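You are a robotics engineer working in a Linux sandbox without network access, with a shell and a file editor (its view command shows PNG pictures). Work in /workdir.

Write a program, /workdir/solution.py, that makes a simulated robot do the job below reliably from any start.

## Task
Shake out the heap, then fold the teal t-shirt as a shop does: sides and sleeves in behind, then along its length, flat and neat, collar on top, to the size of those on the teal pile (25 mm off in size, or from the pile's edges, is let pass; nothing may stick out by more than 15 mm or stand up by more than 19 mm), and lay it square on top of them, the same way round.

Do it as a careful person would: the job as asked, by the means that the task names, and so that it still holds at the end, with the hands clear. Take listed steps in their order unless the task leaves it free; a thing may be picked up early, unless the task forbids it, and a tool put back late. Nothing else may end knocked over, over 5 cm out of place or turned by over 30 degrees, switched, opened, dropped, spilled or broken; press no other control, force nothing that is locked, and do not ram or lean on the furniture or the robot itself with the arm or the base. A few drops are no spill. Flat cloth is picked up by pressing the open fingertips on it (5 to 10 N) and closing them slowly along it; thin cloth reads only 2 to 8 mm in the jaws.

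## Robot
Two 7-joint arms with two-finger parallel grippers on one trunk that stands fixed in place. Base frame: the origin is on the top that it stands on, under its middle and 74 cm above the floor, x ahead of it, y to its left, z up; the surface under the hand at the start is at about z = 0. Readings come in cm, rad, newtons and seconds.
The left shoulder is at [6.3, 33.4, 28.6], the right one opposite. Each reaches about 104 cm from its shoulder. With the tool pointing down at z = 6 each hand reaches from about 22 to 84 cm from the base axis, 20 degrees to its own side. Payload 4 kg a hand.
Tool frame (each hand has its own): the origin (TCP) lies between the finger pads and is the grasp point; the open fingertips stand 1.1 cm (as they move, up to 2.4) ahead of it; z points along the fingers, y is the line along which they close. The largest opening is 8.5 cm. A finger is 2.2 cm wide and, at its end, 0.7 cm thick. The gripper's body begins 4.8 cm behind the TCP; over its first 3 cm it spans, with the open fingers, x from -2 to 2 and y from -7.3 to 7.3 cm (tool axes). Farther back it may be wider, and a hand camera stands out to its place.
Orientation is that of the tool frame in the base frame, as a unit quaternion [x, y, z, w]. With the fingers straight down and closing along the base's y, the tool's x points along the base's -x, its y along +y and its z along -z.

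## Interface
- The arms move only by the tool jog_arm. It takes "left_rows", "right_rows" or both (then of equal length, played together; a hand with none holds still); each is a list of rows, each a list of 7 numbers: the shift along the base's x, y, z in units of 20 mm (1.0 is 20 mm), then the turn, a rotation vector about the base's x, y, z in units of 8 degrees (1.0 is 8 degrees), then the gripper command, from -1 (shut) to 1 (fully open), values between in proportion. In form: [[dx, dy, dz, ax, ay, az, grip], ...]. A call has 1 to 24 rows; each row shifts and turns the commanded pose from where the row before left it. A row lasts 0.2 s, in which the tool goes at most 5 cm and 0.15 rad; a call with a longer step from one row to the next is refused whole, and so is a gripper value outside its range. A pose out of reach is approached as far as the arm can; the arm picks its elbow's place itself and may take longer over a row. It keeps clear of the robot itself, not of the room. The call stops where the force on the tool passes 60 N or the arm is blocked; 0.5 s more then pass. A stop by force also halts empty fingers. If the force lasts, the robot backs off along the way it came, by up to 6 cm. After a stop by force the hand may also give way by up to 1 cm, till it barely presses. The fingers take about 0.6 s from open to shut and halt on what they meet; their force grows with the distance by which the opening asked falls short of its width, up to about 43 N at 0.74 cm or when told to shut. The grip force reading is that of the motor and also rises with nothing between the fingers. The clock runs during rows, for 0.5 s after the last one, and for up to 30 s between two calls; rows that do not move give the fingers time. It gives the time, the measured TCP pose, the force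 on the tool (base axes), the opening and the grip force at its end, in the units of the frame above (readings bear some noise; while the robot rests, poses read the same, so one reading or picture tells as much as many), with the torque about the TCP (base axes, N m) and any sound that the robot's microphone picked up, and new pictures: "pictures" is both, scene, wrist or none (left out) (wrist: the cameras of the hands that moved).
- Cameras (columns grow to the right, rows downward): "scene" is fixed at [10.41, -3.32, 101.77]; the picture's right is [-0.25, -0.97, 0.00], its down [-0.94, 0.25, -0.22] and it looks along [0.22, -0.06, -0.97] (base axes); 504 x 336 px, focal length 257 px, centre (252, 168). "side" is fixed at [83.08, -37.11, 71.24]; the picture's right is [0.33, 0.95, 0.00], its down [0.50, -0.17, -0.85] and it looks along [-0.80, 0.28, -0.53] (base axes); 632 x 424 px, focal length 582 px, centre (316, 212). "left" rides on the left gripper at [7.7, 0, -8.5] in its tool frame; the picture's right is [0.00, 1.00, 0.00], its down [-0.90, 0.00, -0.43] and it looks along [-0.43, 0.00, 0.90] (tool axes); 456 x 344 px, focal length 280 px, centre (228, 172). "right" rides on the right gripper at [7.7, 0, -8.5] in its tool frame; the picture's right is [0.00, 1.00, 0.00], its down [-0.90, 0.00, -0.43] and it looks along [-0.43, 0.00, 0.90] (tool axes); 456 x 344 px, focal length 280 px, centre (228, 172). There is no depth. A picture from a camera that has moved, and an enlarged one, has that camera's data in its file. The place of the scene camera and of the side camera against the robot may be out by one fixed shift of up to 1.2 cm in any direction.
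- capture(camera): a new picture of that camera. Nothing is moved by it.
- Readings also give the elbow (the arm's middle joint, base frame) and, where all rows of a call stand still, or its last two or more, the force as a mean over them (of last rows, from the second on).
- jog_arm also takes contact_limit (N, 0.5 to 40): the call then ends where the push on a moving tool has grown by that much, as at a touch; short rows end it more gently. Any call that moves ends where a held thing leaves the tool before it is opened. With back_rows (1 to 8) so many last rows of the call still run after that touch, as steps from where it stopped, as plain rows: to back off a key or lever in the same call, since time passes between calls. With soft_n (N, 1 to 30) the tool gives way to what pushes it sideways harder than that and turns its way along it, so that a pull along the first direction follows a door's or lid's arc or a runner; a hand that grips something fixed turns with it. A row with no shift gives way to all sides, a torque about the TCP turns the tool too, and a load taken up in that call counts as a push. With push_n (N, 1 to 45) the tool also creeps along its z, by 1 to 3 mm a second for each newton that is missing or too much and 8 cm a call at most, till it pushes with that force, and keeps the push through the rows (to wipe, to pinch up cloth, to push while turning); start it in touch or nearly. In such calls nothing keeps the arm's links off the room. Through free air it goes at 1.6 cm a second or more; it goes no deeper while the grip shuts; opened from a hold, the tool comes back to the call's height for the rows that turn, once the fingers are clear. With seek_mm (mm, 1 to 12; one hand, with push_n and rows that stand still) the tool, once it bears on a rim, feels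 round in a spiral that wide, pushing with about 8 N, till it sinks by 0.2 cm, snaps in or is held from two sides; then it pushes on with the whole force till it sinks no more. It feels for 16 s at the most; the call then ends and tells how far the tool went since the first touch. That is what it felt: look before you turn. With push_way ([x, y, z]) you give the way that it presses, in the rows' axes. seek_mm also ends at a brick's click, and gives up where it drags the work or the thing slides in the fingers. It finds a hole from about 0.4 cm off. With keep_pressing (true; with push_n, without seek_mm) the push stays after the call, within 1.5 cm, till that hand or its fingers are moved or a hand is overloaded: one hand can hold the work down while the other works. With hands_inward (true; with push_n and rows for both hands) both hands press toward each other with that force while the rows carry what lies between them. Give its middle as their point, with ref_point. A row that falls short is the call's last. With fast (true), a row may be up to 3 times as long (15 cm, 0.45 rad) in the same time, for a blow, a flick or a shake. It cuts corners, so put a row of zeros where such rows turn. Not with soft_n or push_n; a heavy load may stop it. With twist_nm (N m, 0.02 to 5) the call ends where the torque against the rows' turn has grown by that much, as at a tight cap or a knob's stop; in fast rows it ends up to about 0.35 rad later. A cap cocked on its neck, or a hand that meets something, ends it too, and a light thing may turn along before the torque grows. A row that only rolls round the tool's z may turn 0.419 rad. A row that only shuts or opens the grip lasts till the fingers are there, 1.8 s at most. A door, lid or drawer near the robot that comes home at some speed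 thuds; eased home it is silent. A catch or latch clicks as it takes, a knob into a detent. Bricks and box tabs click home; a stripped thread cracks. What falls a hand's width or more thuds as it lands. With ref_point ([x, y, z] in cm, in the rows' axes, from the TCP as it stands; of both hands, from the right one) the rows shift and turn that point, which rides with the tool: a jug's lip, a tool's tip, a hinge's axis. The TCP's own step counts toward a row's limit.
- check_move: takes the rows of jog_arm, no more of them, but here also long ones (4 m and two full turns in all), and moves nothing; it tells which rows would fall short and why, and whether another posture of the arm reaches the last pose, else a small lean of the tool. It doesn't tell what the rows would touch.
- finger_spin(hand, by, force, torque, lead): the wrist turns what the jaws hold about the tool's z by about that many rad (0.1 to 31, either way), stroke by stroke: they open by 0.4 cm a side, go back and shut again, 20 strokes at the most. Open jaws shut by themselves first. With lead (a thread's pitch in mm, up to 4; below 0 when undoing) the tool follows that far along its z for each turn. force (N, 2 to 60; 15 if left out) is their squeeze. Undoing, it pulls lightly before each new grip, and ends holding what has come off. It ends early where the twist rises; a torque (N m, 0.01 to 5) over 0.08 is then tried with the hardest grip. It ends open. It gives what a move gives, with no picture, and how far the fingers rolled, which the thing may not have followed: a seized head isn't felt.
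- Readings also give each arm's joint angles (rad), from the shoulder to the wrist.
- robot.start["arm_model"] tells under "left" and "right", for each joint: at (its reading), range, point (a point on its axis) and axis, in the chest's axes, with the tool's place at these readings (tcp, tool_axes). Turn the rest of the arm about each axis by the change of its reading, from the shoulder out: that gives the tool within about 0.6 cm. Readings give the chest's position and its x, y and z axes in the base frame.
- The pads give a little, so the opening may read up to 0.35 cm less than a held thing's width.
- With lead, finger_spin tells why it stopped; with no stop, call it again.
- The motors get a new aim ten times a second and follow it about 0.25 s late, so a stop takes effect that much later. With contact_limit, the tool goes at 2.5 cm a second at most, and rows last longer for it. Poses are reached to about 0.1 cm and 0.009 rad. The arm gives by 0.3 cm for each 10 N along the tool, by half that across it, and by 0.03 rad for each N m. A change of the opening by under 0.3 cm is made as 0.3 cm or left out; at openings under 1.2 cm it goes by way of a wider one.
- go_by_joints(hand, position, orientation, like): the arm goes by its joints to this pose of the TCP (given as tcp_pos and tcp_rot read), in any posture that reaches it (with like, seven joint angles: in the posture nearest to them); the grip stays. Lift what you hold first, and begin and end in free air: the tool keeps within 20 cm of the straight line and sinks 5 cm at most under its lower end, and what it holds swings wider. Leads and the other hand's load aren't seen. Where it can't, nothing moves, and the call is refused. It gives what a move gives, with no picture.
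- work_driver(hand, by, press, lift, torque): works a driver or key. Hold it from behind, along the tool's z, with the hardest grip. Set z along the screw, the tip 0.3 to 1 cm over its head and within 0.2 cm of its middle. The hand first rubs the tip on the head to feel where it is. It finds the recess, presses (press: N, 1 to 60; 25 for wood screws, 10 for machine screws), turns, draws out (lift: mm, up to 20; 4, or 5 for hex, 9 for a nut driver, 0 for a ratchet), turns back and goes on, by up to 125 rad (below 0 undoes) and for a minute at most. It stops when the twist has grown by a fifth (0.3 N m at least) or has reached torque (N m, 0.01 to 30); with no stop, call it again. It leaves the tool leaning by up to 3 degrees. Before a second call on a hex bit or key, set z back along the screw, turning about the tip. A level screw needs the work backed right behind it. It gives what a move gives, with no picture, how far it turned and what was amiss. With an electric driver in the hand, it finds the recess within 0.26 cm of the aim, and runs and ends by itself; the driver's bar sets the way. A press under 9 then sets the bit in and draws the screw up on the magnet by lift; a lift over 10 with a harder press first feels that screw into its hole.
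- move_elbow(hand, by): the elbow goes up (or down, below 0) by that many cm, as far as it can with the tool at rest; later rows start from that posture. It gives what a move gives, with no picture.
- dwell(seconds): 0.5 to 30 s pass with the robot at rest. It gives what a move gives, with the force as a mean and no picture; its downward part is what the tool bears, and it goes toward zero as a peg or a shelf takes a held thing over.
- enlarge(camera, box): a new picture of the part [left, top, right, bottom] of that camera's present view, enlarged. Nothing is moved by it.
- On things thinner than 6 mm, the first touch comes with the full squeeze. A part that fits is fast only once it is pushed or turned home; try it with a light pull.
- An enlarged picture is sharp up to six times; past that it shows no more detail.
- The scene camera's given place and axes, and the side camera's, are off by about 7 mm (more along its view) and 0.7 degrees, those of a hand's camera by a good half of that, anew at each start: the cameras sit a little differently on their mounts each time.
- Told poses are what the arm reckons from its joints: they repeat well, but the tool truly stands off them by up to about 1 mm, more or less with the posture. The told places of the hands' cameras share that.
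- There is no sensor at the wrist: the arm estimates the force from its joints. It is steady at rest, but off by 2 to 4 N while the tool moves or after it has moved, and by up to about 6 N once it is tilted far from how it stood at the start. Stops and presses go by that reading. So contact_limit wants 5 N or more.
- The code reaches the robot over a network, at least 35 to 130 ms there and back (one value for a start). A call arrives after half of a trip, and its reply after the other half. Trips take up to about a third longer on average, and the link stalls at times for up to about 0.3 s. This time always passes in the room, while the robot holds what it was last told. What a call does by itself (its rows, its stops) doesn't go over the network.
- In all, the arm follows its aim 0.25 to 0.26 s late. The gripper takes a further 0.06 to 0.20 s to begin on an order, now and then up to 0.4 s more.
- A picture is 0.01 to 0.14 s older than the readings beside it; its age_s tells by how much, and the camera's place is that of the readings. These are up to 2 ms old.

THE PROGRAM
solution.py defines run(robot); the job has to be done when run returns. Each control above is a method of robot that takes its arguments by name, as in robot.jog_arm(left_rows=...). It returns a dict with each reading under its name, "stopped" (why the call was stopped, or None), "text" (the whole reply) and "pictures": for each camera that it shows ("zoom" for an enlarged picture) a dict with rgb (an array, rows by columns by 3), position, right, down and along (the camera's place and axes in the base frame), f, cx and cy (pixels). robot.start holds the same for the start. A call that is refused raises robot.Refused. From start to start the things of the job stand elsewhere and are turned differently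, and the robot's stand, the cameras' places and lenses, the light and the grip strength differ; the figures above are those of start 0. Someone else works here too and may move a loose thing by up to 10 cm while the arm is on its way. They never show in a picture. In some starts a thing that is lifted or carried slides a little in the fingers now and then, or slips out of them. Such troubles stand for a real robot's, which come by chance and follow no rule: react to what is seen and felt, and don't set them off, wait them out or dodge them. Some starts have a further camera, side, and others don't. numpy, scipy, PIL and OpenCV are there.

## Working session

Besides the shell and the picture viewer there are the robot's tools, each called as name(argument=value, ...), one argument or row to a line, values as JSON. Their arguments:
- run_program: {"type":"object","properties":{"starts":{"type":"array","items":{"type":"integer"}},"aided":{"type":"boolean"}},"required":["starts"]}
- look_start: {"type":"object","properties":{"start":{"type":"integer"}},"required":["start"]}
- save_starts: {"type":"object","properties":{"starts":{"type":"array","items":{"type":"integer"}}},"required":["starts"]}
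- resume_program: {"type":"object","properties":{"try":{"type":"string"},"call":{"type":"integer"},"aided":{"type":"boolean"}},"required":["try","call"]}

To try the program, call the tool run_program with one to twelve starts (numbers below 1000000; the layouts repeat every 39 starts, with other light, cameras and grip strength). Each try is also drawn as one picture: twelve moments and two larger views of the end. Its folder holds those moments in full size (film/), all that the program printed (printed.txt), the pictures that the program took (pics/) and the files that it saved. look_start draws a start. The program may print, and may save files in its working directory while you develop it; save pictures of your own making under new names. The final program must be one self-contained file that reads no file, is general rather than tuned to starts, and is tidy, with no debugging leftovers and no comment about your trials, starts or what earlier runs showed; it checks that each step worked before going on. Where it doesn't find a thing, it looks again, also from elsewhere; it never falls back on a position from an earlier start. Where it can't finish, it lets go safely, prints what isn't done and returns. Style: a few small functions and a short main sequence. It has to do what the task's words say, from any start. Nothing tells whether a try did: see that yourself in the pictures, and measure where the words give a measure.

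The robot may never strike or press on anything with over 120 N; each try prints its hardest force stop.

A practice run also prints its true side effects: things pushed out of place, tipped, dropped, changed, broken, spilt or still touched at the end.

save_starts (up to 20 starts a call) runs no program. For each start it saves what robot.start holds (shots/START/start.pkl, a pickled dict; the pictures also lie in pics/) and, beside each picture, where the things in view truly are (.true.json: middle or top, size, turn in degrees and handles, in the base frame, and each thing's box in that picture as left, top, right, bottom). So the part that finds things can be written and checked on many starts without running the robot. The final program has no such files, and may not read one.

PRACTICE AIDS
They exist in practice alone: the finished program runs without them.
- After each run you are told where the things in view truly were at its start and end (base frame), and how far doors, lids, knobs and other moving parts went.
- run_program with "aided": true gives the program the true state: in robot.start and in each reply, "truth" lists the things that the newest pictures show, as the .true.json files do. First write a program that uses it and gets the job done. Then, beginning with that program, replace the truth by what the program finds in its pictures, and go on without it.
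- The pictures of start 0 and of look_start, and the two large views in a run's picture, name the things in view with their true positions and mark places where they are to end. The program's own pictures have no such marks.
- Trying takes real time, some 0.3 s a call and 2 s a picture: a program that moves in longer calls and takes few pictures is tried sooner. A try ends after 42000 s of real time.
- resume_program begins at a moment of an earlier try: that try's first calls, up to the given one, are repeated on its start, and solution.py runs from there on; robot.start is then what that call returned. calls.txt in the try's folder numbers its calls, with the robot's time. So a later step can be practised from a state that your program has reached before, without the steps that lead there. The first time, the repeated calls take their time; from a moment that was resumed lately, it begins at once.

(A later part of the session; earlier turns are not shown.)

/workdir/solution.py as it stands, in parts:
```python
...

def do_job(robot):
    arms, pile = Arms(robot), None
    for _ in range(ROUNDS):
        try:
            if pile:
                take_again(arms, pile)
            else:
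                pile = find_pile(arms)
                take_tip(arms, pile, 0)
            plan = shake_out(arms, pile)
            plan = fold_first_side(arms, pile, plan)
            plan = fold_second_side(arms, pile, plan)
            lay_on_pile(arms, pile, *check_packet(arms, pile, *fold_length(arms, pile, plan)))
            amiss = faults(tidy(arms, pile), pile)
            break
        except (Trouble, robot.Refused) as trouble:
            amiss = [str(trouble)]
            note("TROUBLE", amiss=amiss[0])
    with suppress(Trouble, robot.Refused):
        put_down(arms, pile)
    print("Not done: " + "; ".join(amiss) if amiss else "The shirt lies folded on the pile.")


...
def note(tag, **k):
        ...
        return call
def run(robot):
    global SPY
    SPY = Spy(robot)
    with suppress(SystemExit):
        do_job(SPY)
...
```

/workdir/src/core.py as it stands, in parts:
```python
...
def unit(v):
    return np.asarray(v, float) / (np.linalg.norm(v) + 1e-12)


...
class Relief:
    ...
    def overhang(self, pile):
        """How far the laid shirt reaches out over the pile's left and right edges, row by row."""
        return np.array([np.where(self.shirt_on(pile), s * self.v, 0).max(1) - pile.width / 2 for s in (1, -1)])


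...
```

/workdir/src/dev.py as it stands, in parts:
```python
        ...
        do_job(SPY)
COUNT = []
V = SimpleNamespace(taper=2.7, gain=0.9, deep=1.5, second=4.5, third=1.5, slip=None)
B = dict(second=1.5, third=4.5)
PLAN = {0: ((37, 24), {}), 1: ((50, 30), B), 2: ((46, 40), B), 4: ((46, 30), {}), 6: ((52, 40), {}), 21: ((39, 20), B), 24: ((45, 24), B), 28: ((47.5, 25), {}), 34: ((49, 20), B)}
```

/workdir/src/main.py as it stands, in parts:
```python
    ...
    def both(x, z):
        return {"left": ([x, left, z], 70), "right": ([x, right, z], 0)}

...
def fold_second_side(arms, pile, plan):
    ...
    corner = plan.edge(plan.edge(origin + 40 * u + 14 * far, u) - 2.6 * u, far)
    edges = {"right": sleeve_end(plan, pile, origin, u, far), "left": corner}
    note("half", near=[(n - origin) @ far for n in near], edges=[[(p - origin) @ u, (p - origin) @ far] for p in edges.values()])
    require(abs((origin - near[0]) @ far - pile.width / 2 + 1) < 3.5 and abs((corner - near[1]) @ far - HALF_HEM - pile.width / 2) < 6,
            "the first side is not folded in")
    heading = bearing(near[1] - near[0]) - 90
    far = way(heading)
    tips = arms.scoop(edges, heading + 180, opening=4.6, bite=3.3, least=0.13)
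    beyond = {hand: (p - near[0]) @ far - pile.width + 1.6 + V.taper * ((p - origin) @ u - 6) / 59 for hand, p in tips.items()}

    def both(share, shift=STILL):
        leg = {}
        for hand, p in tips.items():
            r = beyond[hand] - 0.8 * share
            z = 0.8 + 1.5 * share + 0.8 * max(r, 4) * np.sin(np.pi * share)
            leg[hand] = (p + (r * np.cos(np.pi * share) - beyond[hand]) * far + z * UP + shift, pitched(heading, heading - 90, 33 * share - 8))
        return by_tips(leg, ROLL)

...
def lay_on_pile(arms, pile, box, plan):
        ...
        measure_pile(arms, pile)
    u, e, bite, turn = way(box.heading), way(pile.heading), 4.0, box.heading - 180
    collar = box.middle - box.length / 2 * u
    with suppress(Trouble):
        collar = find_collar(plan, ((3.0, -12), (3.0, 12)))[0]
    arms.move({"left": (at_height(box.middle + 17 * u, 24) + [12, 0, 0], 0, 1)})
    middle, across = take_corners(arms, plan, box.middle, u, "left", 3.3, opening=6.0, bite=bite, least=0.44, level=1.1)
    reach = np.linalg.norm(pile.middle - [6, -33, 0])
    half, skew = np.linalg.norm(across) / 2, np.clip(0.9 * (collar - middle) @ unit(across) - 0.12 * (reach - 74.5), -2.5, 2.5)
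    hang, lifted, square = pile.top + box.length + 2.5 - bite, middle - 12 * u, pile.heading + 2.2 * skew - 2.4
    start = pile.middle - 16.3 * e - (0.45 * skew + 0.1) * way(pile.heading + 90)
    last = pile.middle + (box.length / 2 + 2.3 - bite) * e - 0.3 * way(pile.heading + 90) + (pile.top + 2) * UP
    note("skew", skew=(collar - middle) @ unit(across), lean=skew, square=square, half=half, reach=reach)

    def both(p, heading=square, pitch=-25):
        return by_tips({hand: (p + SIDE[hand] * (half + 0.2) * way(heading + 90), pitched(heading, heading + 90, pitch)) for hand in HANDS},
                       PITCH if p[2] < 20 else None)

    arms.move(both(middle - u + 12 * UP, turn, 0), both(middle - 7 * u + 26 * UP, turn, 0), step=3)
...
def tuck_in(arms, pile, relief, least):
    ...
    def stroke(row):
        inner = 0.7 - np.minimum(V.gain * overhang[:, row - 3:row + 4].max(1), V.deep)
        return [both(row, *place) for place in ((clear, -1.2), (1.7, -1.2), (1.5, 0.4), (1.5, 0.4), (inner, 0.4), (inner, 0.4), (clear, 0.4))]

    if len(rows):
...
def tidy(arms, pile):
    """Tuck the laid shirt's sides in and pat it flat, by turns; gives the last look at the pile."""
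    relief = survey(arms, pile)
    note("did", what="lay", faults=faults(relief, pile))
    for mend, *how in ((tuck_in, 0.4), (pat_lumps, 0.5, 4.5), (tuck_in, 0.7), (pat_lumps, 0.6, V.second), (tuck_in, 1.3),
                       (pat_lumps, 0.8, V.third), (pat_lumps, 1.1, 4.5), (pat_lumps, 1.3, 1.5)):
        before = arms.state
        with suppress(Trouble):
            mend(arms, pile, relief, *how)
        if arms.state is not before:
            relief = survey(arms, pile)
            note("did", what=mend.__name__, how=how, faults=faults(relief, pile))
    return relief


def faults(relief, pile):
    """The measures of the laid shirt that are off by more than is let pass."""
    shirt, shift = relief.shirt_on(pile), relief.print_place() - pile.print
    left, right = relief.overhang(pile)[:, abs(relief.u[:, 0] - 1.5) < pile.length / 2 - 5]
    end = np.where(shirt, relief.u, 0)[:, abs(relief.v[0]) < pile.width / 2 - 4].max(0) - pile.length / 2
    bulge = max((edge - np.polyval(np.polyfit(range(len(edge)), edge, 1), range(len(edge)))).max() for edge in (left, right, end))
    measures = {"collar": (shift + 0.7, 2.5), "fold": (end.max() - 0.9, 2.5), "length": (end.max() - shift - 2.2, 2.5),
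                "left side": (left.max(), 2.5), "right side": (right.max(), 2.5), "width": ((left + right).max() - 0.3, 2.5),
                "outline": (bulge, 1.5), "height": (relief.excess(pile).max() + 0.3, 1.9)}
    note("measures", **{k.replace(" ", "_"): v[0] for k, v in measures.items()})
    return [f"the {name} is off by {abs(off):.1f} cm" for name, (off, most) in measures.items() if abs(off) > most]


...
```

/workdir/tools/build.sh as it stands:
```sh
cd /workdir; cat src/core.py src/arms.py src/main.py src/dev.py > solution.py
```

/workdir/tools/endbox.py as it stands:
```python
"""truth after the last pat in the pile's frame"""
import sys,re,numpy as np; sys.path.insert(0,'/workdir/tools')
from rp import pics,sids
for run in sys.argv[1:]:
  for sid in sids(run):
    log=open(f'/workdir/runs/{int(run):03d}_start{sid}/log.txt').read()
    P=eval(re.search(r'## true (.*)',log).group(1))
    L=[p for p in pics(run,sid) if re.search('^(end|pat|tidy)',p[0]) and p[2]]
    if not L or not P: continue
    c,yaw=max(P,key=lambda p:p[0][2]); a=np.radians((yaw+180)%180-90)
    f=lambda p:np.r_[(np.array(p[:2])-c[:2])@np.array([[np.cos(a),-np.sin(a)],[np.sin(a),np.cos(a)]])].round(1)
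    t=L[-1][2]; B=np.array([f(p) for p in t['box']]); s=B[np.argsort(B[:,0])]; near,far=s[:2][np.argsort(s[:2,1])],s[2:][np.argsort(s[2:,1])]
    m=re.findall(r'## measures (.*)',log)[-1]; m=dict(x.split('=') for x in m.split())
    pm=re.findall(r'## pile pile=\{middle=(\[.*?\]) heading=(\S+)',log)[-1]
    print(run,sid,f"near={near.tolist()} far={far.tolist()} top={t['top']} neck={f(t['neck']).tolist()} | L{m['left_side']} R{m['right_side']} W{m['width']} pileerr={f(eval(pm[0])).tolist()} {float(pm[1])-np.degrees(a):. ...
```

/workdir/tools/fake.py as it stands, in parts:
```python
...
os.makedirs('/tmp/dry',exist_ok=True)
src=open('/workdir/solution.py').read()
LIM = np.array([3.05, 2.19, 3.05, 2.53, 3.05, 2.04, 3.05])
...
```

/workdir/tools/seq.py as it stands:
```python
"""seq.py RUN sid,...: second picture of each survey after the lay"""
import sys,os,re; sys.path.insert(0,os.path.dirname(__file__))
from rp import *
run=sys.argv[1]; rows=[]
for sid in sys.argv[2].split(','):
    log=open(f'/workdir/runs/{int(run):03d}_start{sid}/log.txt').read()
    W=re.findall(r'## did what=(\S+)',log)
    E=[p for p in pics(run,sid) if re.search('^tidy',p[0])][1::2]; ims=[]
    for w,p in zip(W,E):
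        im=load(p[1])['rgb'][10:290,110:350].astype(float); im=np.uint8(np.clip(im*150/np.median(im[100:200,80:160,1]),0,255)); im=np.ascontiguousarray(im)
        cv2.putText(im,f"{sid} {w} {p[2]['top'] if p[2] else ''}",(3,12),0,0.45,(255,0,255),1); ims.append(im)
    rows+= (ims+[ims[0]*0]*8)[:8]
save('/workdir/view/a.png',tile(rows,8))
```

```bash
cd /workdir; python tools/endbox.py 24; for s in 234 236 255 250 253; do echo $s; grep -h "## did\|## measures\|## tuck" runs/024_start$s/log.txt | cut -c1-170; done; python tools/seq.py 24 234,236,255,253
```

```text
24 234 near=[[-14.5, -13.2], [-14.9, 12.1]] far=[[18.8, -12.8], [17.9, 13.5]] top=7.5 neck=[-15.3, -1.1] | L0.25 R0.65 W0.3 pileerr=[0.4, 0.4] -0.0
24 236 near=[[-12.9, -14.2], [-14.5, 13.0]] far=[[19.9, -12.5], [19.2, 13.3]] top=7.1 neck=[-15.0, -0.9] | L-0.45 R2.35 W1.0 pileerr=[0.0, 0.4] -0.2
24 240 near=[[-16.7, -11.5], [-14.5, 13.7]] far=[[17.3, -13.6], [18.8, 12.1]] top=7.3 neck=[-16.3, 0.6] | L0.85 R-0.55 W-0.3 pileerr=[-0.3, -0.3] -1.0
24 241 near=[[-13.9, -11.3], [-12.6, 14.0]] far=[[18.1, -14.2], [19.4, 11.2]] top=7.2 neck=[-14.9, 1.4] | L-0.02 R0.08 W-0.84 pileerr=[0.2, -0.5] -0.6
24 245 near=[[-14.3, -12.9], [-16.1, 14.6]] far=[[19.2, -12.3], [18.0, 13.6]] top=7.1 neck=[-16.4, -0.3] | L0.7 R0.2 W0.0 pileerr=[0.2, 0.3] 0.6
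24 249 near=[[-15.2, -11.7], [-13.1, 13.3]] far=[[19.2, -13.4], [19.6, 11.8]] top=7.0 neck=[-15.7, 1.3] | L0.1 R-0.1 W-0.6 pileerr=[0.3, -0.0] -1.0
24 250 near=[[-15.4, -13.8], [-15.7, 13.9]] far=[[17.8, -14.3], [19.1, 13.5]] top=7.7 neck=[-17.1, 0.5] | L0.85 R0.65 W0.9 pileerr=[0.1, 0.3] -1.0
24 253 near=[[-14.5, -14.6], [-15.3, 13.8]] far=[[18.5, -12.4], [19.3, 13.0]] top=7.1 neck=[-17.0, 2.2] | L0.34 R0.74 W0.79 pileerr=[0.3, 0.6] 0.6
24 254 near=[[-14.9, -13.8], [-13.1, 14.6]] far=[[19.3, -13.5], [19.2, 12.0]] top=7.1 neck=[-15.7, 0.7] | L0.1 R0.5 W0.3 pileerr=[0.9, -0.0] -1.0
24 255 near=[[-13.1, -13.2], [-15.0, 14.1]] far=[[18.7, -13.1], [17.4, 13.1]] top=7.1 neck=[-15.6, 0.0] | L0.05 R2.25 W2.0 pileerr=[0.6, -0.4] -0.1
24 259 near=[[-14.5, -11.8], [-14.7, 15.0]] far=[[17.5, -12.0], [17.2, 12.5]] top=7.4 neck=[-15.3, -0.1] | L-0.5 R0.2 W-0.9 pileerr=[0.2, 0.5] 0.0
24 264 near=[[-13.3, -14.8], [-14.0, 15.0]] far=[[19.6, -13.2], [17.9, 12.7]] top=7.1 neck=[-15.8, -1.3] | L0.02 R1.32 W1.04 pileerr=[0.4, 0.1] -0.5
234
## measures collar=-0.25 fold=1.35 length=1.0 left_side=-0.05 right_side=3.05 width=1.8 turn=4.04 outline=0.87 height=2.43
## did what=lay faults=['the right side is off by 3.0', 'the height is off by 2.4']
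## measures collar=-0.57 fold=0.15 length=0.12 left_side=0.55 right_side=2.45 width=1.2 turn=5.52 outline=0.76 height=1.43
## did what=square_up faults=[]
## measures collar=-0.53 fold=0.75 length=0.68 left_side=0.55 right_side=1.85 width=1.8 turn=3.65 outline=1.2 height=0.8
## did what=pat_lumps faults=[]
## measures collar=-0.54 fold=1.35 length=1.29 left_side=0.55 right_side=2.45 width=1.5 turn=5.13 outline=0.91 height=1.0
## did what=square_up faults=[]
## tuck side=1.0 at=[-6.9] most=0.55
## tuck side=-1.0 at=[-11.1, -8.4, -5.7, -1.8, 0.9, 3.6] most=2.45
## measures collar=-0.54 fold=0.45 length=0.39 left_side=0.25 right_side=-0.55 width=-1.5 turn=4.66 outline=0.9 height=2.3
## did what=tuck_in faults=['the height is off by 2.3']
## measures collar=-0.49 fold=1.05 length=0.94 left_side=0.25 right_side=0.65 width=0.3 turn=4.59 outline=0.64 height=1.5
## did what=pat_lumps faults=[]
## measures collar=-0.46 fold=0.45 length=0.31 left_side=0.25 right_side=0.65 width=0.3 turn=4.04 outline=0.69 height=1.3
## did what=pat_lumps faults=[]
## measures collar=-0.46 fold=0.45 length=0.31 left_side=0.25 right_side=0.65 width=0.3 turn=4.04 outline=0.69 height=1.3
236
## measures collar=0.21 fold=1.03 length=0.22 left_side=1.05 right_side=-0.35 width=0.4 turn=-2.14 outline=0.9 height=1.85
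## did what=lay faults=[]
## measures collar=0.08 fold=1.03 length=0.35 left_side=1.65 right_side=-0.05 width=0.4 turn=-4.0 outline=1.68 height=1.85
## did what=square_up faults=['the outline is off by 1.7']
## measures collar=0.06 fold=1.03 length=0.37 left_side=1.35 right_side=-0.05 width=0.7 turn=-3.53 outline=1.28 height=0.95
## did what=pat_lumps faults=[]
## tuck side=1.0 at=[-13.5, -9.3, -6.6, -3.9, -1.2, 2.7, 6.0] most=1.35
## measures collar=0.73 fold=1.33 length=-0.0 left_side=-1.05 right_side=2.35 width=0.7 turn=1.68 outline=1.06 height=1.4
## did what=tuck_in faults=[]
## measures collar=0.68 fold=1.03 length=-0.25 left_side=-0.45 right_side=2.05 width=1.0 turn=1.66 outline=0.73 height=1.05
## did what=pat_lumps faults=[]
## tuck side=-1.0 at=[-11.4, -8.7, -5.4, -2.7, 0.0] most=2.05
## measures collar=0.68 fold=1.33 length=0.05 left_side=-0.45 right_side=2.35 width=1.0 turn=1.36 outline=1.2 height=2.55
## did what=tuck_in faults=['the height is off by 2.5']
## measures collar=0.65 fold=1.33 length=0.08 left_side=-0.45 right_side=2.35 width=1.0 turn=1.52 outline=0.8 height=1.55
## did what=pat_lumps faults=[]
## measures collar=0.67 fold=1.03 length=-0.24 left_side=-0.45 right_side=2.35 width=1.0 turn=1.16 outline=0.82 height=1.05
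## did what=pat_lumps faults=[]
## measures collar=0.67 fold=1.03 length=-0.24 left_side=-0.45 right_side=2.35 width=1.0 turn=1.16 outline=0.82 height=1.05
255
## measures collar=-0.36 fold=0.07 length=-0.18 left_side=-0.55 right_side=3.45 width=2.3 turn=4.25 outline=1.67 height=1.5
## did what=lay faults=['the right side is off by 3.4', 'the outline is off by 1.7']
## measures collar=-0.72 fold=-0.23 length=-0.11 left_side=1.55 right_side=3.15 width=2.9 turn=3.71 outline=1.7 height=1.4
## did what=square_up faults=['the right side is off by 3.1', 'the width is off by 2.9', 'the outline is off by 1.7']
## measures collar=-0.64 fold=-0.23 length=-0.2 left_side=0.35 right_side=2.85 width=2.3 turn=2.5 outline=1.35 height=1.5
## did what=pat_lumps faults=['the right side is off by 2.8']
## tuck side=1.0 at=[-13.2, -10.5] most=1.55
## tuck side=-1.0 at=[-6.0, -3.3, 0.0, 2.7, 5.4] most=2.85
## measures collar=-0.23 fold=0.07 length=-0.3 left_side=0.35 right_side=0.15 width=0.2 turn=0.21 outline=0.82 height=1.3
## did what=tuck_in faults=[]
## measures collar=-0.24 fold=0.07 length=-0.29 left_side=1.25 right_side=0.45 width=0.8 turn=0.61 outline=0.9 height=1.2
## did what=pat_lumps faults=[]
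## tuck side=1.0 at=[-12.6, -9.0] most=1.55
## measures collar=-0.02 fold=0.37 length=-0.21 left_side=-0.25 right_side=1.95 width=0.8 turn=2.91 outline=1.52 height=1.9
## did what=tuck_in faults=['the outline is off by 1.5', 'the height is off by 1.9']
## measures collar=0.0 fold=0.37 length=-0.24 left_side=0.05 right_side=1.95 width=1.4 turn=2.8 outline=1.54 height=3.2
## did what=pat_lumps faults=['the outline is off by 1.5', 'the height is off by 3.2']
## measures collar=-0.23 fold=0.37 length=-0.0 left_side=0.05 right_side=2.25 width=2.0 turn=2.97 outline=1.71 height=1.2
## did what=pat_lumps faults=['the outline is off by 1.7']
## measures collar=-0.23 fold=0.37 length=-0.0 left_side=0.05 right_side=2.25 width=2.0 turn=2.97 outline=1.71 height=1.2
250
## measures collar=-0.91 fold=1.35 length=1.66 left_side=1.75 right_side=0.05 width=1.2 turn=-2.35 outline=0.95 height=1.63
## did what=lay faults=[]
## measures collar=-1.13 fold=1.05 length=1.58 left_side=2.05 right_side=0.35 width=1.8 turn=-3.66 outline=1.05 height=1.3
## did what=pat_lumps faults=[]
## tuck side=1.0 at=[-10.8, -8.1, -5.4, -2.7, 0.0, 3.9] most=2.05
## tuck side=-1.0 at=[-9.0, -6.0] most=0.35
## measures collar=-0.93 fold=0.75 length=1.08 left_side=0.25 right_side=0.35 width=-0.3 turn=-3.31 outline=0.79 height=2.2
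## did what=tuck_in faults=['the height is off by 2.2']
## measures collar=-1.04 fold=0.75 length=1.19 left_side=1.15 right_side=0.65 width=0.9 turn=-4.22 outline=1.06 height=1.3
## did what=pat_lumps faults=[]
## tuck side=1.0 at=[-4.8] most=1.15
## measures collar=-0.94 fold=1.05 length=1.39 left_side=0.25 right_side=1.55 width=1.2 turn=-4.33 outline=1.31 height=1.2
## did what=tuck_in faults=[]
## measures collar=-0.99 fold=1.05 length=1.44 left_side=0.85 right_side=0.65 width=0.9 turn=-3.91 outline=1.11 height=1.2
## did what=pat_lumps faults=[]
## measures collar=-0.99 fold=1.05 length=1.44 left_side=0.85 right_side=0.65 width=0.9 turn=-3.91 outline=1.11 height=1.2
253
## measures collar=-0.72 fold=1.31 length=1.43 left_side=1.24 right_side=2.24 width=2.89 turn=-2.63 outline=0.83 height=1.5
## did what=lay faults=['the width is off by 2.9']
## measures collar=-1.21 fold=0.71 length=1.31 left_side=0.94 right_side=2.84 width=2.89 turn=-5.68 outline=0.71 height=2.45
## did what=pat_lumps faults=['the right side is off by 2.8', 'the width is off by 2.9', 'the height is off by 2.4']
## tuck side=1.0 at=[-13.5, -9.9, -5.4, -2.7] most=0.94
## tuck side=-1.0 at=[-13.5, -10.5, -7.5, -4.8, -2.1, 0.6] most=2.84
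## measures collar=-1.09 fold=1.01 length=1.5 left_side=-0.56 right_side=-0.46 width=-2.21 turn=-5.72 outline=0.85 height=2.65
## did what=tuck_in faults=['the height is off by 2.6']
## measures collar=-1.04 fold=1.01 length=1.44 left_side=0.34 right_side=0.14 width=0.19 turn=-6.33 outline=0.73 height=1.95
## did what=pat_lumps faults=['the turn is off by 6.3', 'the height is off by 1.9']
## measures collar=-1.11 fold=1.31 length=1.81 left_side=0.34 right_side=0.74 width=0.79 turn=-6.06 outline=0.77 height=1.8
## did what=pat_lumps faults=['the turn is off by 6.1']
## measures collar=-1.13 fold=1.01 length=1.53 left_side=0.34 right_side=0.74 width=0.79 turn=-5.97 outline=0.76 height=2.05
## did what=pat_lumps faults=['the height is off by 2.0']
## measures collar=-1.13 fold=1.01 length=1.53 left_side=0.34 right_side=0.74 width=0.79 turn=-5.97 outline=0.76 height=2.05
```

View /workdir/view/a.png

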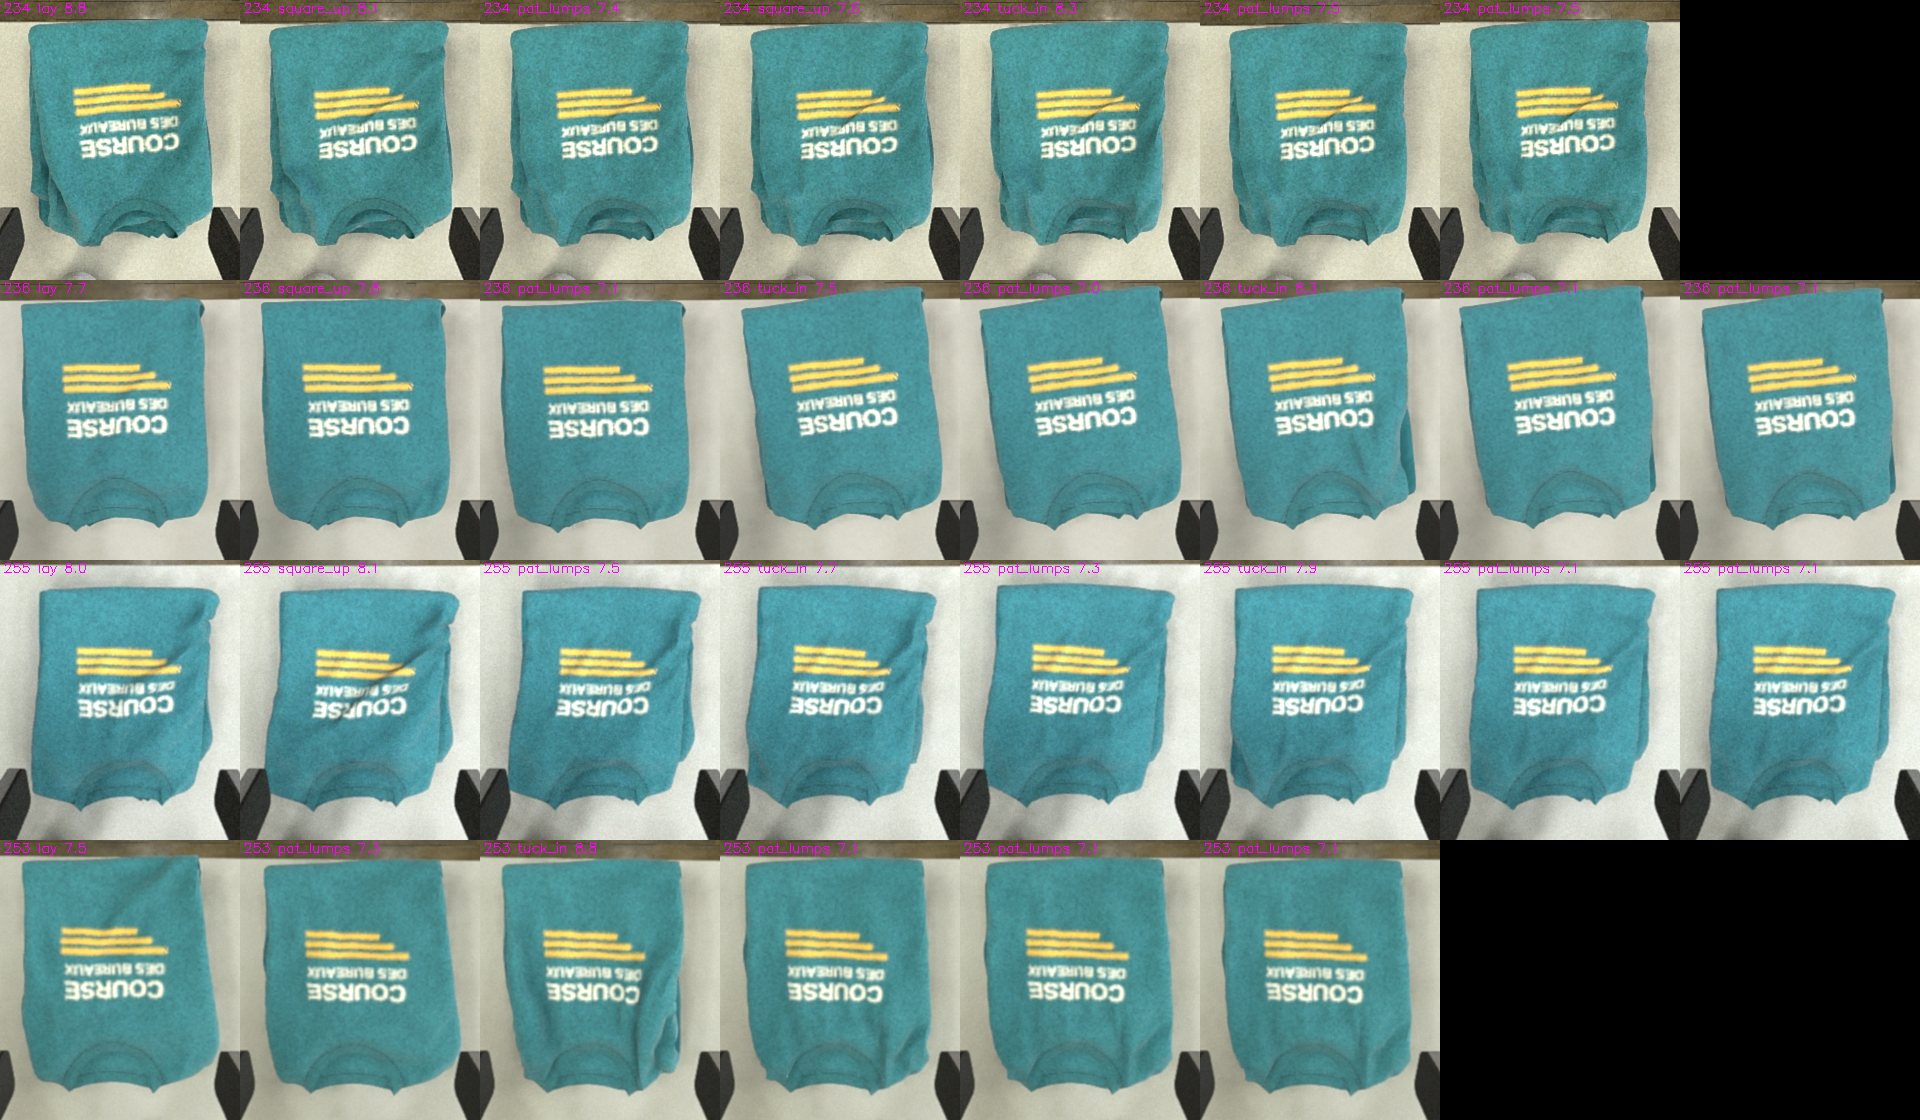

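```bash
cd /workdir; python - <<'E'
import re
p='src/main.py'; s=open(p).read()
def rep(a,b):
    global s
    assert s.count(a)==1,(a,s.count(a)); s=s.replace(a,b)
rep("V.taper * ","2.7 * ")
rep("np.clip(0.9 * (collar - middle) @ unit(across) - 0.12 * (reach - 74.5), -2.5, 2.5)","np.clip(0.6 * (collar - middle) @ unit(across) - 0.05 * (reach - 74.5), -2, 2)")
rep("pile.heading + 2.2 * skew - 2.4","pile.heading + 2.2 * skew - 1.9")
rep("(0.45 * skew + 0.1)","0.45 * (skew + 1)")
rep("""        inner = 0.7 - np.minimum(V.gain * overhang[:, row - 3:row + 4].max(1), V.deep)
        return [both(row, *place) for place in ((clear, -1.2), (1.7, -1.2), (1.5, 0.4), (1.5, 0.4), (inner, 0.4), (inner, 0.4), (clear, 0.4))]
""","""        out = overhang[:, row - 3:row + 4].max(1)
        inner = 0.7 - np.minimum(out + 0.9 * (out > least), 2.3)
        return [both(row, *place) for place in ((clear, -1), (1.6, 0.4), (inner, 0.4), (inner, 0.4), (clear, 0.4))]
""")
rep("""((tuck_in, 0.4), (pat_lumps, 0.5, 4.5), (tuck_in, 0.7), (pat_lumps, 0.6, V.second), (tuck_in, 1.3),
                       (pat_lumps, 0.8, V.third), (pat_lumps, 1.1, 4.5), (pat_lumps, 1.3, 1.5)):""",
"""((pat_lumps, 0.5, 4.5), (tuck_in, 0.45), (pat_lumps, 0.6, 1.5), (tuck_in, 1.0), (pat_lumps, 0.8, 4.5),
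                       (tuck_in, 1.4), (pat_lumps, 1.0, 1.5), (pat_lumps, 1.2, 4.5), (pat_lumps, 1.4, 1.5)):""")
rep('"collar": (shift + 0.7, 2.5)','"collar": (shift + 1.6, 2.5)')
rep('(end.max() - shift - 2.2, 2.5)','(end.max() - shift - 2.6, 2.5)')
rep('''"""Tuck the laid shirt's sides in and pat it flat, by turns;''','''"""Pat the laid shirt flat and tuck its sides in, by turns;''')
open(p,'w').write(s)
p='src/dev.py'; s=open(p).read()
s=s[:s.index("COUNT = []")]+"COUNT = []\nV = SimpleNamespace(slip=None)\nPLAN = {0: ((37, 24), {})}\n"
open(p,'w').write(s)
E
sh tools/build.sh; python tools/fake.py 3 5 10 12 14 17 18 23 27 31 36 38 6 21 2>&1 | tail -80
```

```text
Not done: the length is off by 3.0 cm; the width is off by 2.5 cm
start 3 time 460 lay_on_pile
Not done: the length is off by 3.1 cm; the width is off by 2.5 cm
start 5 time 460 lay_on_pile
    ('fold_second_side/lay_edge', 'table right') (0.67, [23.0, -37.0, 4.0])
Not done: the length is off by 3.0 cm; the width is off by 2.5 cm
start 10 time 453 lay_on_pile
    ('fold_second_side/lay_edge', 'pole left') (2.69, [25.0, -8.0, 4.0])
Not done: the length is off by 3.1 cm; the width is off by 2.5 cm
start 12 time 457 lay_on_pile
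Not done: the length is off by 3.0 cm; the width is off by 2.6 cm
start 14 time 451 lay_on_pile
Not done: the length is off by 3.1 cm; the width is off by 2.5 cm
start 17 time 454 lay_on_pile
Not done: the length is off by 2.9 cm; the width is off by 2.7 cm
start 18 time 449 lay_on_pile
Not done: the length is off by 3.0 cm; the width is off by 2.6 cm
start 23 time 450 lay_on_pile
Not done: the length is off by 3.1 cm
start 27 time 452 lay_on_pile
    ('fold_second_side/lay_edge', 'pole left') (2.73, [25.0, -8.0, 4.0])
Not done: the length is off by 3.0 cm; the width is off by 2.6 cm
start 31 time 454 lay_on_pile
Not done: the length is off by 3.1 cm; the width is off by 2.6 cm
start 36 time 449 lay_on_pile
Not done: the length is off by 3.1 cm; the width is off by 2.6 cm
start 38 time 449 lay_on_pile
Not done: the length is off by 3.0 cm; the width is off by 2.6 cm
start 6 time 460 lay_on_pile
    ('fold_second_side/lay_edge', 'table right') (0.67, [22.0, -38.0, 4.0])
Not done: the length is off by 3.1 cm; the width is off by 2.6 cm
start 21 time 451 lay_on_pile
    ('fold_second_side/lay_edge', 'pole left') (2.81, [25.0, -7.0, 6.0])
```

```bash
cd /workdir; cat > tools/final.py <<'E'
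"""build the final program (no notes, no dev part) into the given file"""
import sys,re
s=''.join(open(f'/workdir/src/{n}.py').read() for n in ('core','arms','main'))
s=''.join(l for l in s.splitlines(True) if not re.match(r'\s*note\(',l)).replace('def do_job(robot)','def run(robot)')
compile(s,'solution.py','exec'); assert 'note(' not in s and 'V.' not in s
open(sys.argv[1],'w').write(s)
E
python tools/final.py /tmp/final.py; wc -l /tmp/final.py; python -m pyflakes /tmp/final.py 2>&1 | head; cp -r src old/src26
```

```text
963 /tmp/final.py
python3.13: No module named pyflakes
```

run_program(
  starts=[315,317,322,324,326,329,330,335,339,343,348,350],
  aided=true,
)

```text
start 315: the program ran to its end; ended at 515 s after 200 calls; force stops 0; side effects: none; picture: runs/026_start315/film.png
truly, at the start (base frame, cm): teal t-shirt middle [27.3, 5.2, 4.4], its own corners (two of the hem, then the upper outer ends) [[36.6, 6.3, 0.4], [26.3, 3.3, 0.2], [35.0, 18.3, 1.2], [34.3, -0.6, 0.1]], the middle of its top edge [16.2, 8.2, 0.4], 12% lying open; folded teal t-shirt middle [48.7, 39.5, 2.9], turned 86.0 degrees; folded teal t-shirt middle [47.1, 40.9, 0.9], turned 83.0 degrees
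truly, at the end (base frame, cm): teal t-shirt middle [49.5, 39.4, 5.1], its own corners (two of the hem, then the upper outer ends) [[37.6, 34.9, 4.2], [38.5, 50.9, 4.3], [40.9, 35.9, 5.0], [40.5, 43.4, 5.8]], the middle of its top edge [31.1, 40.4, 4.1], 29% lying open
The shirt lies folded on the pile.

start 317: the program ran to its end; ended at 522 s after 210 calls; force stops 0; side effects: none; picture: runs/026_start317/film.png
truly, at the start (base frame, cm): teal t-shirt middle [35.9, 4.1, 4.4], its own corners (two of the hem, then the upper outer ends) [[45.1, 6.1, 0.4], [35.1, 2.0, 0.2], [42.2, 17.9, 1.2], [43.5, -1.0, 0.1]], the middle of its top edge [24.5, 5.8, 0.4], 12% lying open; folded teal t-shirt middle [48.3, 39.8, 2.9], turned 94.0 degrees; folded teal t-shirt middle [46.7, 40.1, 0.9], turned 91.0 degrees
truly, at the end (base frame, cm): teal t-shirt middle [51.9, 40.0, 5.1], its own corners (two of the hem, then the upper outer ends) [[38.6, 31.9, 4.1], [39.2, 48.5, 4.4], [41.4, 41.5, 4.6], [41.3, 40.9, 5.1]], the middle of its top edge [33.9, 39.2, 4.1], 29% lying open
The shirt lies folded on the pile.

start 322: the program ran to its end; ended at 504 s after 213 calls; force stops 0; side effects: none; picture: runs/026_start322/film.png
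truly, at the start (base frame, cm): teal t-shirt middle [23.7, -15.7, 4.4], its own corners (two of the hem, then the upper outer ends) [[32.9, -13.8, 0.3], [22.8, -17.8, 0.2], [30.2, -2.1, 1.2], [31.2, -20.9, 0.1]], the middle of its top edge [12.3, -13.9, 0.4], 12% lying open; folded teal t-shirt middle [41.9, 19.5, 2.9], turned 92.0 degrees; folded teal t-shirt middle [40.1, 20.1, 0.9], turned 89.0 degrees
truly, at the end (base frame, cm): teal t-shirt middle [43.7, 20.3, 5.1], its own corners (two of the hem, then the upper outer ends) [[31.5, 9.7, 4.1], [31.3, 27.1, 4.3], [36.2, 20.6, 4.5], [32.4, 20.0, 4.1]], the middle of its top edge [24.9, 21.0, 4.1], 29% lying open
The shirt lies folded on the pile.

start 324: the program ran to its end; ended at 522 s after 221 calls; force stops 0; side effects: none; picture: runs/026_start324/film.png
truly, at the start (base frame, cm): teal t-shirt middle [25.8, -6.4, 4.4], its own corners (two of the hem, then the upper outer ends) [[35.2, -5.4, 0.4], [24.8, -8.4, 0.2], [33.5, 6.6, 1.2], [32.8, -12.3, 0.1]], the middle of its top edge [14.7, -3.5, 0.4], 12% lying open; folded teal t-shirt middle [40.0, 30.3, 2.9], turned 93.0 degrees; folded teal t-shirt middle [38.3, 30.8, 0.9], turned 90.0 degrees
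truly, at the end (base frame, cm): teal t-shirt middle [42.9, 30.0, 5.1], its own corners (two of the hem, then the upper outer ends) [[31.2, 25.0, 4.6], [30.0, 38.0, 4.3], [35.1, 25.7, 4.6], [31.7, 31.8, 5.2]], the middle of its top edge [24.4, 29.9, 4.1], 29% lying open
The shirt lies folded on the pile.

start 326: the program ran to its end; ended at 463 s after 197 calls; force stops 0; side effects: none; picture: runs/026_start326/film.png
truly, at the start (base frame, cm): teal t-shirt middle [53.2, -28.9, 4.4], its own corners (two of the hem, then the upper outer ends) [[54.0, -38.2, 0.3], [51.4, -27.8, 0.2], [65.7, -36.9, 1.2], [47.3, -35.7, 0.1]], the middle of its top edge [56.4, -17.9, 0.5], 12% lying open; folded teal t-shirt middle [48.7, 23.4, 2.9], turned 91.0 degrees; folded teal t-shirt middle [47.0, 24.2, 0.9], turned 88.0 degrees
truly, at the end (base frame, cm): teal t-shirt middle [52.0, 22.8, 5.0], its own corners (two of the hem, then the upper outer ends) [[37.5, 17.5, 4.5], [37.1, 30.1, 4.6], [43.5, 21.3, 4.4], [42.8, 28.2, 5.8]], the middle of its top edge [34.2, 21.9, 4.1], 28% lying open
The shirt lies folded on the pile.

start 329: the program ran to its end; ended at 593 s after 236 calls; force stops 0; side effects: none; picture: runs/026_start329/film.png
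truly, at the start (base frame, cm): teal t-shirt middle [30.1, -5.1, 4.4], its own corners (two of the hem, then the upper outer ends) [[39.6, -4.8, 0.4], [28.9, -7.0, 0.2], [38.9, 7.3, 1.2], [36.6, -11.5, 0.1]], the middle of its top edge [19.2, -1.3, 0.4], 12% lying open; folded teal t-shirt middle [49.2, 29.3, 2.9], turned 84.0 degrees; folded teal t-shirt middle [47.7, 30.7, 0.9], turned 81.0 degrees
truly, at the end (base frame, cm): teal t-shirt middle [51.9, 28.3, 5.0], its own corners (two of the hem, then the upper outer ends) [[40.7, 21.3, 4.1], [41.5, 38.5, 4.8], [43.0, 28.0, 4.2], [40.3, 30.0, 4.0]], the middle of its top edge [32.9, 30.5, 4.1], 31% lying open
The shirt lies folded on the pile.

start 330: the program ran to its end; ended at 456 s after 194 calls; force stops 0; side effects: none; picture: runs/026_start330/film.png
truly, at the start (base frame, cm): teal t-shirt middle [27.8, -16.2, 4.4], its own corners (two of the hem, then the upper outer ends) [[37.1, -17.8, 0.4], [26.3, -17.8, 0.2], [38.9, -5.8, 1.2], [32.9, -23.7, 0.1]], the middle of its top edge [17.9, -10.3, 0.4], 12% lying open; folded teal t-shirt middle [48.9, 20.0, 2.9], turned 90.0 degrees; folded teal t-shirt middle [47.1, 20.9, 0.9], turned 87.0 degrees
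truly, at the end (base frame, cm): teal t-shirt middle [52.0, 19.6, 5.0], its own corners (two of the hem, then the upper outer ends) [[37.3, 13.1, 4.1], [37.6, 26.6, 4.3], [44.6, 14.3, 4.9], [44.3, 25.4, 5.3]], the middle of its top edge [34.1, 18.5, 4.1], 28% lying open
The shirt lies folded on the pile.

start 335: the program ran to its end; ended at 546 s after 222 calls; force stops 0; side effects: none; picture: runs/026_start335/film.png
truly, at the start (base frame, cm): teal t-shirt middle [34.7, -15.7, 4.4], its own corners (two of the hem, then the upper outer ends) [[43.9, -17.9, 0.4], [33.1, -17.2, 0.2], [46.5, -6.2, 1.2], [39.3, -23.6, 0.1]], the middle of its top edge [25.3, -9.1, 0.4], 12% lying open; folded teal t-shirt middle [50.3, 20.2, 2.9], turned 92.0 degrees; folded teal t-shirt middle [48.5, 20.8, 0.9], turned 89.0 degrees
truly, at the end (base frame, cm): teal t-shirt middle [52.5, 20.2, 5.1], its own corners (two of the hem, then the upper outer ends) [[41.5, 13.0, 4.1], [43.5, 31.2, 4.1], [44.0, 21.6, 4.0], [42.3, 20.8, 4.0]], the middle of its top edge [33.4, 20.8, 4.1], 30% lying open
Not done: the height is off by 5.3 cm

start 339: the program ran to its end; ended at 495 s after 204 calls; force stops 0; side effects: none; picture: runs/026_start339/film.png
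truly, at the start (base frame, cm): teal t-shirt middle [19.4, -16.4, 4.4], its own corners (two of the hem, then the upper outer ends) [[28.9, -16.4, 0.4], [18.2, -18.2, 0.2], [28.6, -4.3, 1.2], [25.7, -23.0, 0.1]], the middle of its top edge [8.7, -12.3, 0.4], 12% lying open; folded teal t-shirt middle [40.9, 19.7, 2.9], turned 93.0 degrees; folded teal t-shirt middle [39.3, 20.1, 0.9], turned 90.0 degrees
truly, at the end (base frame, cm): teal t-shirt middle [44.8, 19.8, 5.1], its own corners (two of the hem, then the upper outer ends) [[33.0, 11.7, 4.1], [34.7, 27.5, 5.0], [37.0, 16.2, 4.5], [36.0, 25.6, 5.6]], the middle of its top edge [26.0, 18.2, 4.1], 28% lying open
The shirt lies folded on the pile.

start 343: the program ran to its end; ended at 609 s after 233 calls; force stops 0; side effects: none; picture: runs/026_start343/film.png
truly, at the start (base frame, cm): teal t-shirt middle [17.0, -10.0, 4.4], its own corners (two of the hem, then the upper outer ends) [[26.4, -10.6, 0.4], [15.6, -11.7, 0.2], [26.8, 1.6, 1.2], [22.9, -16.9, 0.1]], the middle of its top edge [6.5, -5.2, 0.4], 12% lying open; folded teal t-shirt middle [41.3, 25.3, 2.9], turned 92.0 degrees; folded teal t-shirt middle [39.5, 25.9, 0.9], turned 89.0 degrees
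truly, at the end (base frame, cm): teal t-shirt middle [42.6, 25.5, 5.0], its own corners (two of the hem, then the upper outer ends) [[29.8, 14.7, 4.4], [30.1, 34.4, 4.4], [34.8, 23.0, 4.6], [32.9, 28.7, 5.1]], the middle of its top edge [24.4, 25.8, 4.1], 30% lying open
The shirt lies folded on the pile.

start 348: the program ran to its end; ended at 478 s after 199 calls; force stops 0; side effects: none; picture: runs/026_start348/film.png
truly, at the start (base frame, cm): teal t-shirt middle [29.3, -16.4, 4.4], its own corners (two of the hem, then the upper outer ends) [[38.7, -17.3, 0.4], [27.9, -18.1, 0.2], [39.5, -5.2, 1.2], [35.0, -23.5, 0.1]], the middle of its top edge [19.0, -11.3, 0.4], 12% lying open; folded teal t-shirt middle [52.2, 19.8, 2.9], turned 92.0 degrees; folded teal t-shirt middle [50.4, 20.3, 0.9], turned 90.0 degrees
truly, at the end (base frame, cm): teal t-shirt middle [55.1, 19.7, 5.2], its own corners (two of the hem, then the upper outer ends) [[44.1, 11.9, 4.8], [44.4, 27.6, 4.3], [48.6, 19.7, 4.5], [42.6, 20.4, 4.0]], the middle of its top edge [36.5, 20.7, 4.1], 29% lying open
The shirt lies folded on the pile.

start 350: the program ran to its end; ended at 484 s after 201 calls; force stops 0; side effects: none; picture: runs/026_start350/film.png
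truly, at the start (base frame, cm): teal t-shirt middle [32.4, -15.5, 4.4], its own corners (two of the hem, then the upper outer ends) [[41.7, -13.8, 0.4], [31.5, -17.5, 0.2], [39.3, -1.9, 1.2], [39.8, -20.8, 0.1]], the middle of its top edge [21.1, -13.3, 0.4], 12% lying open; folded teal t-shirt middle [49.1, 19.2, 2.9], turned 84.0 degrees; folded teal t-shirt middle [47.6, 20.5, 0.9], turned 81.0 degrees
truly, at the end (base frame, cm): teal t-shirt middle [51.4, 19.4, 5.0], its own corners (two of the hem, then the upper outer ends) [[37.7, 14.0, 4.1], [40.0, 29.5, 5.1], [42.4, 17.4, 4.8], [42.1, 23.9, 5.4]], the middle of its top edge [33.5, 20.9, 4.1], 29% lying open
The shirt lies folded on the pile.
```

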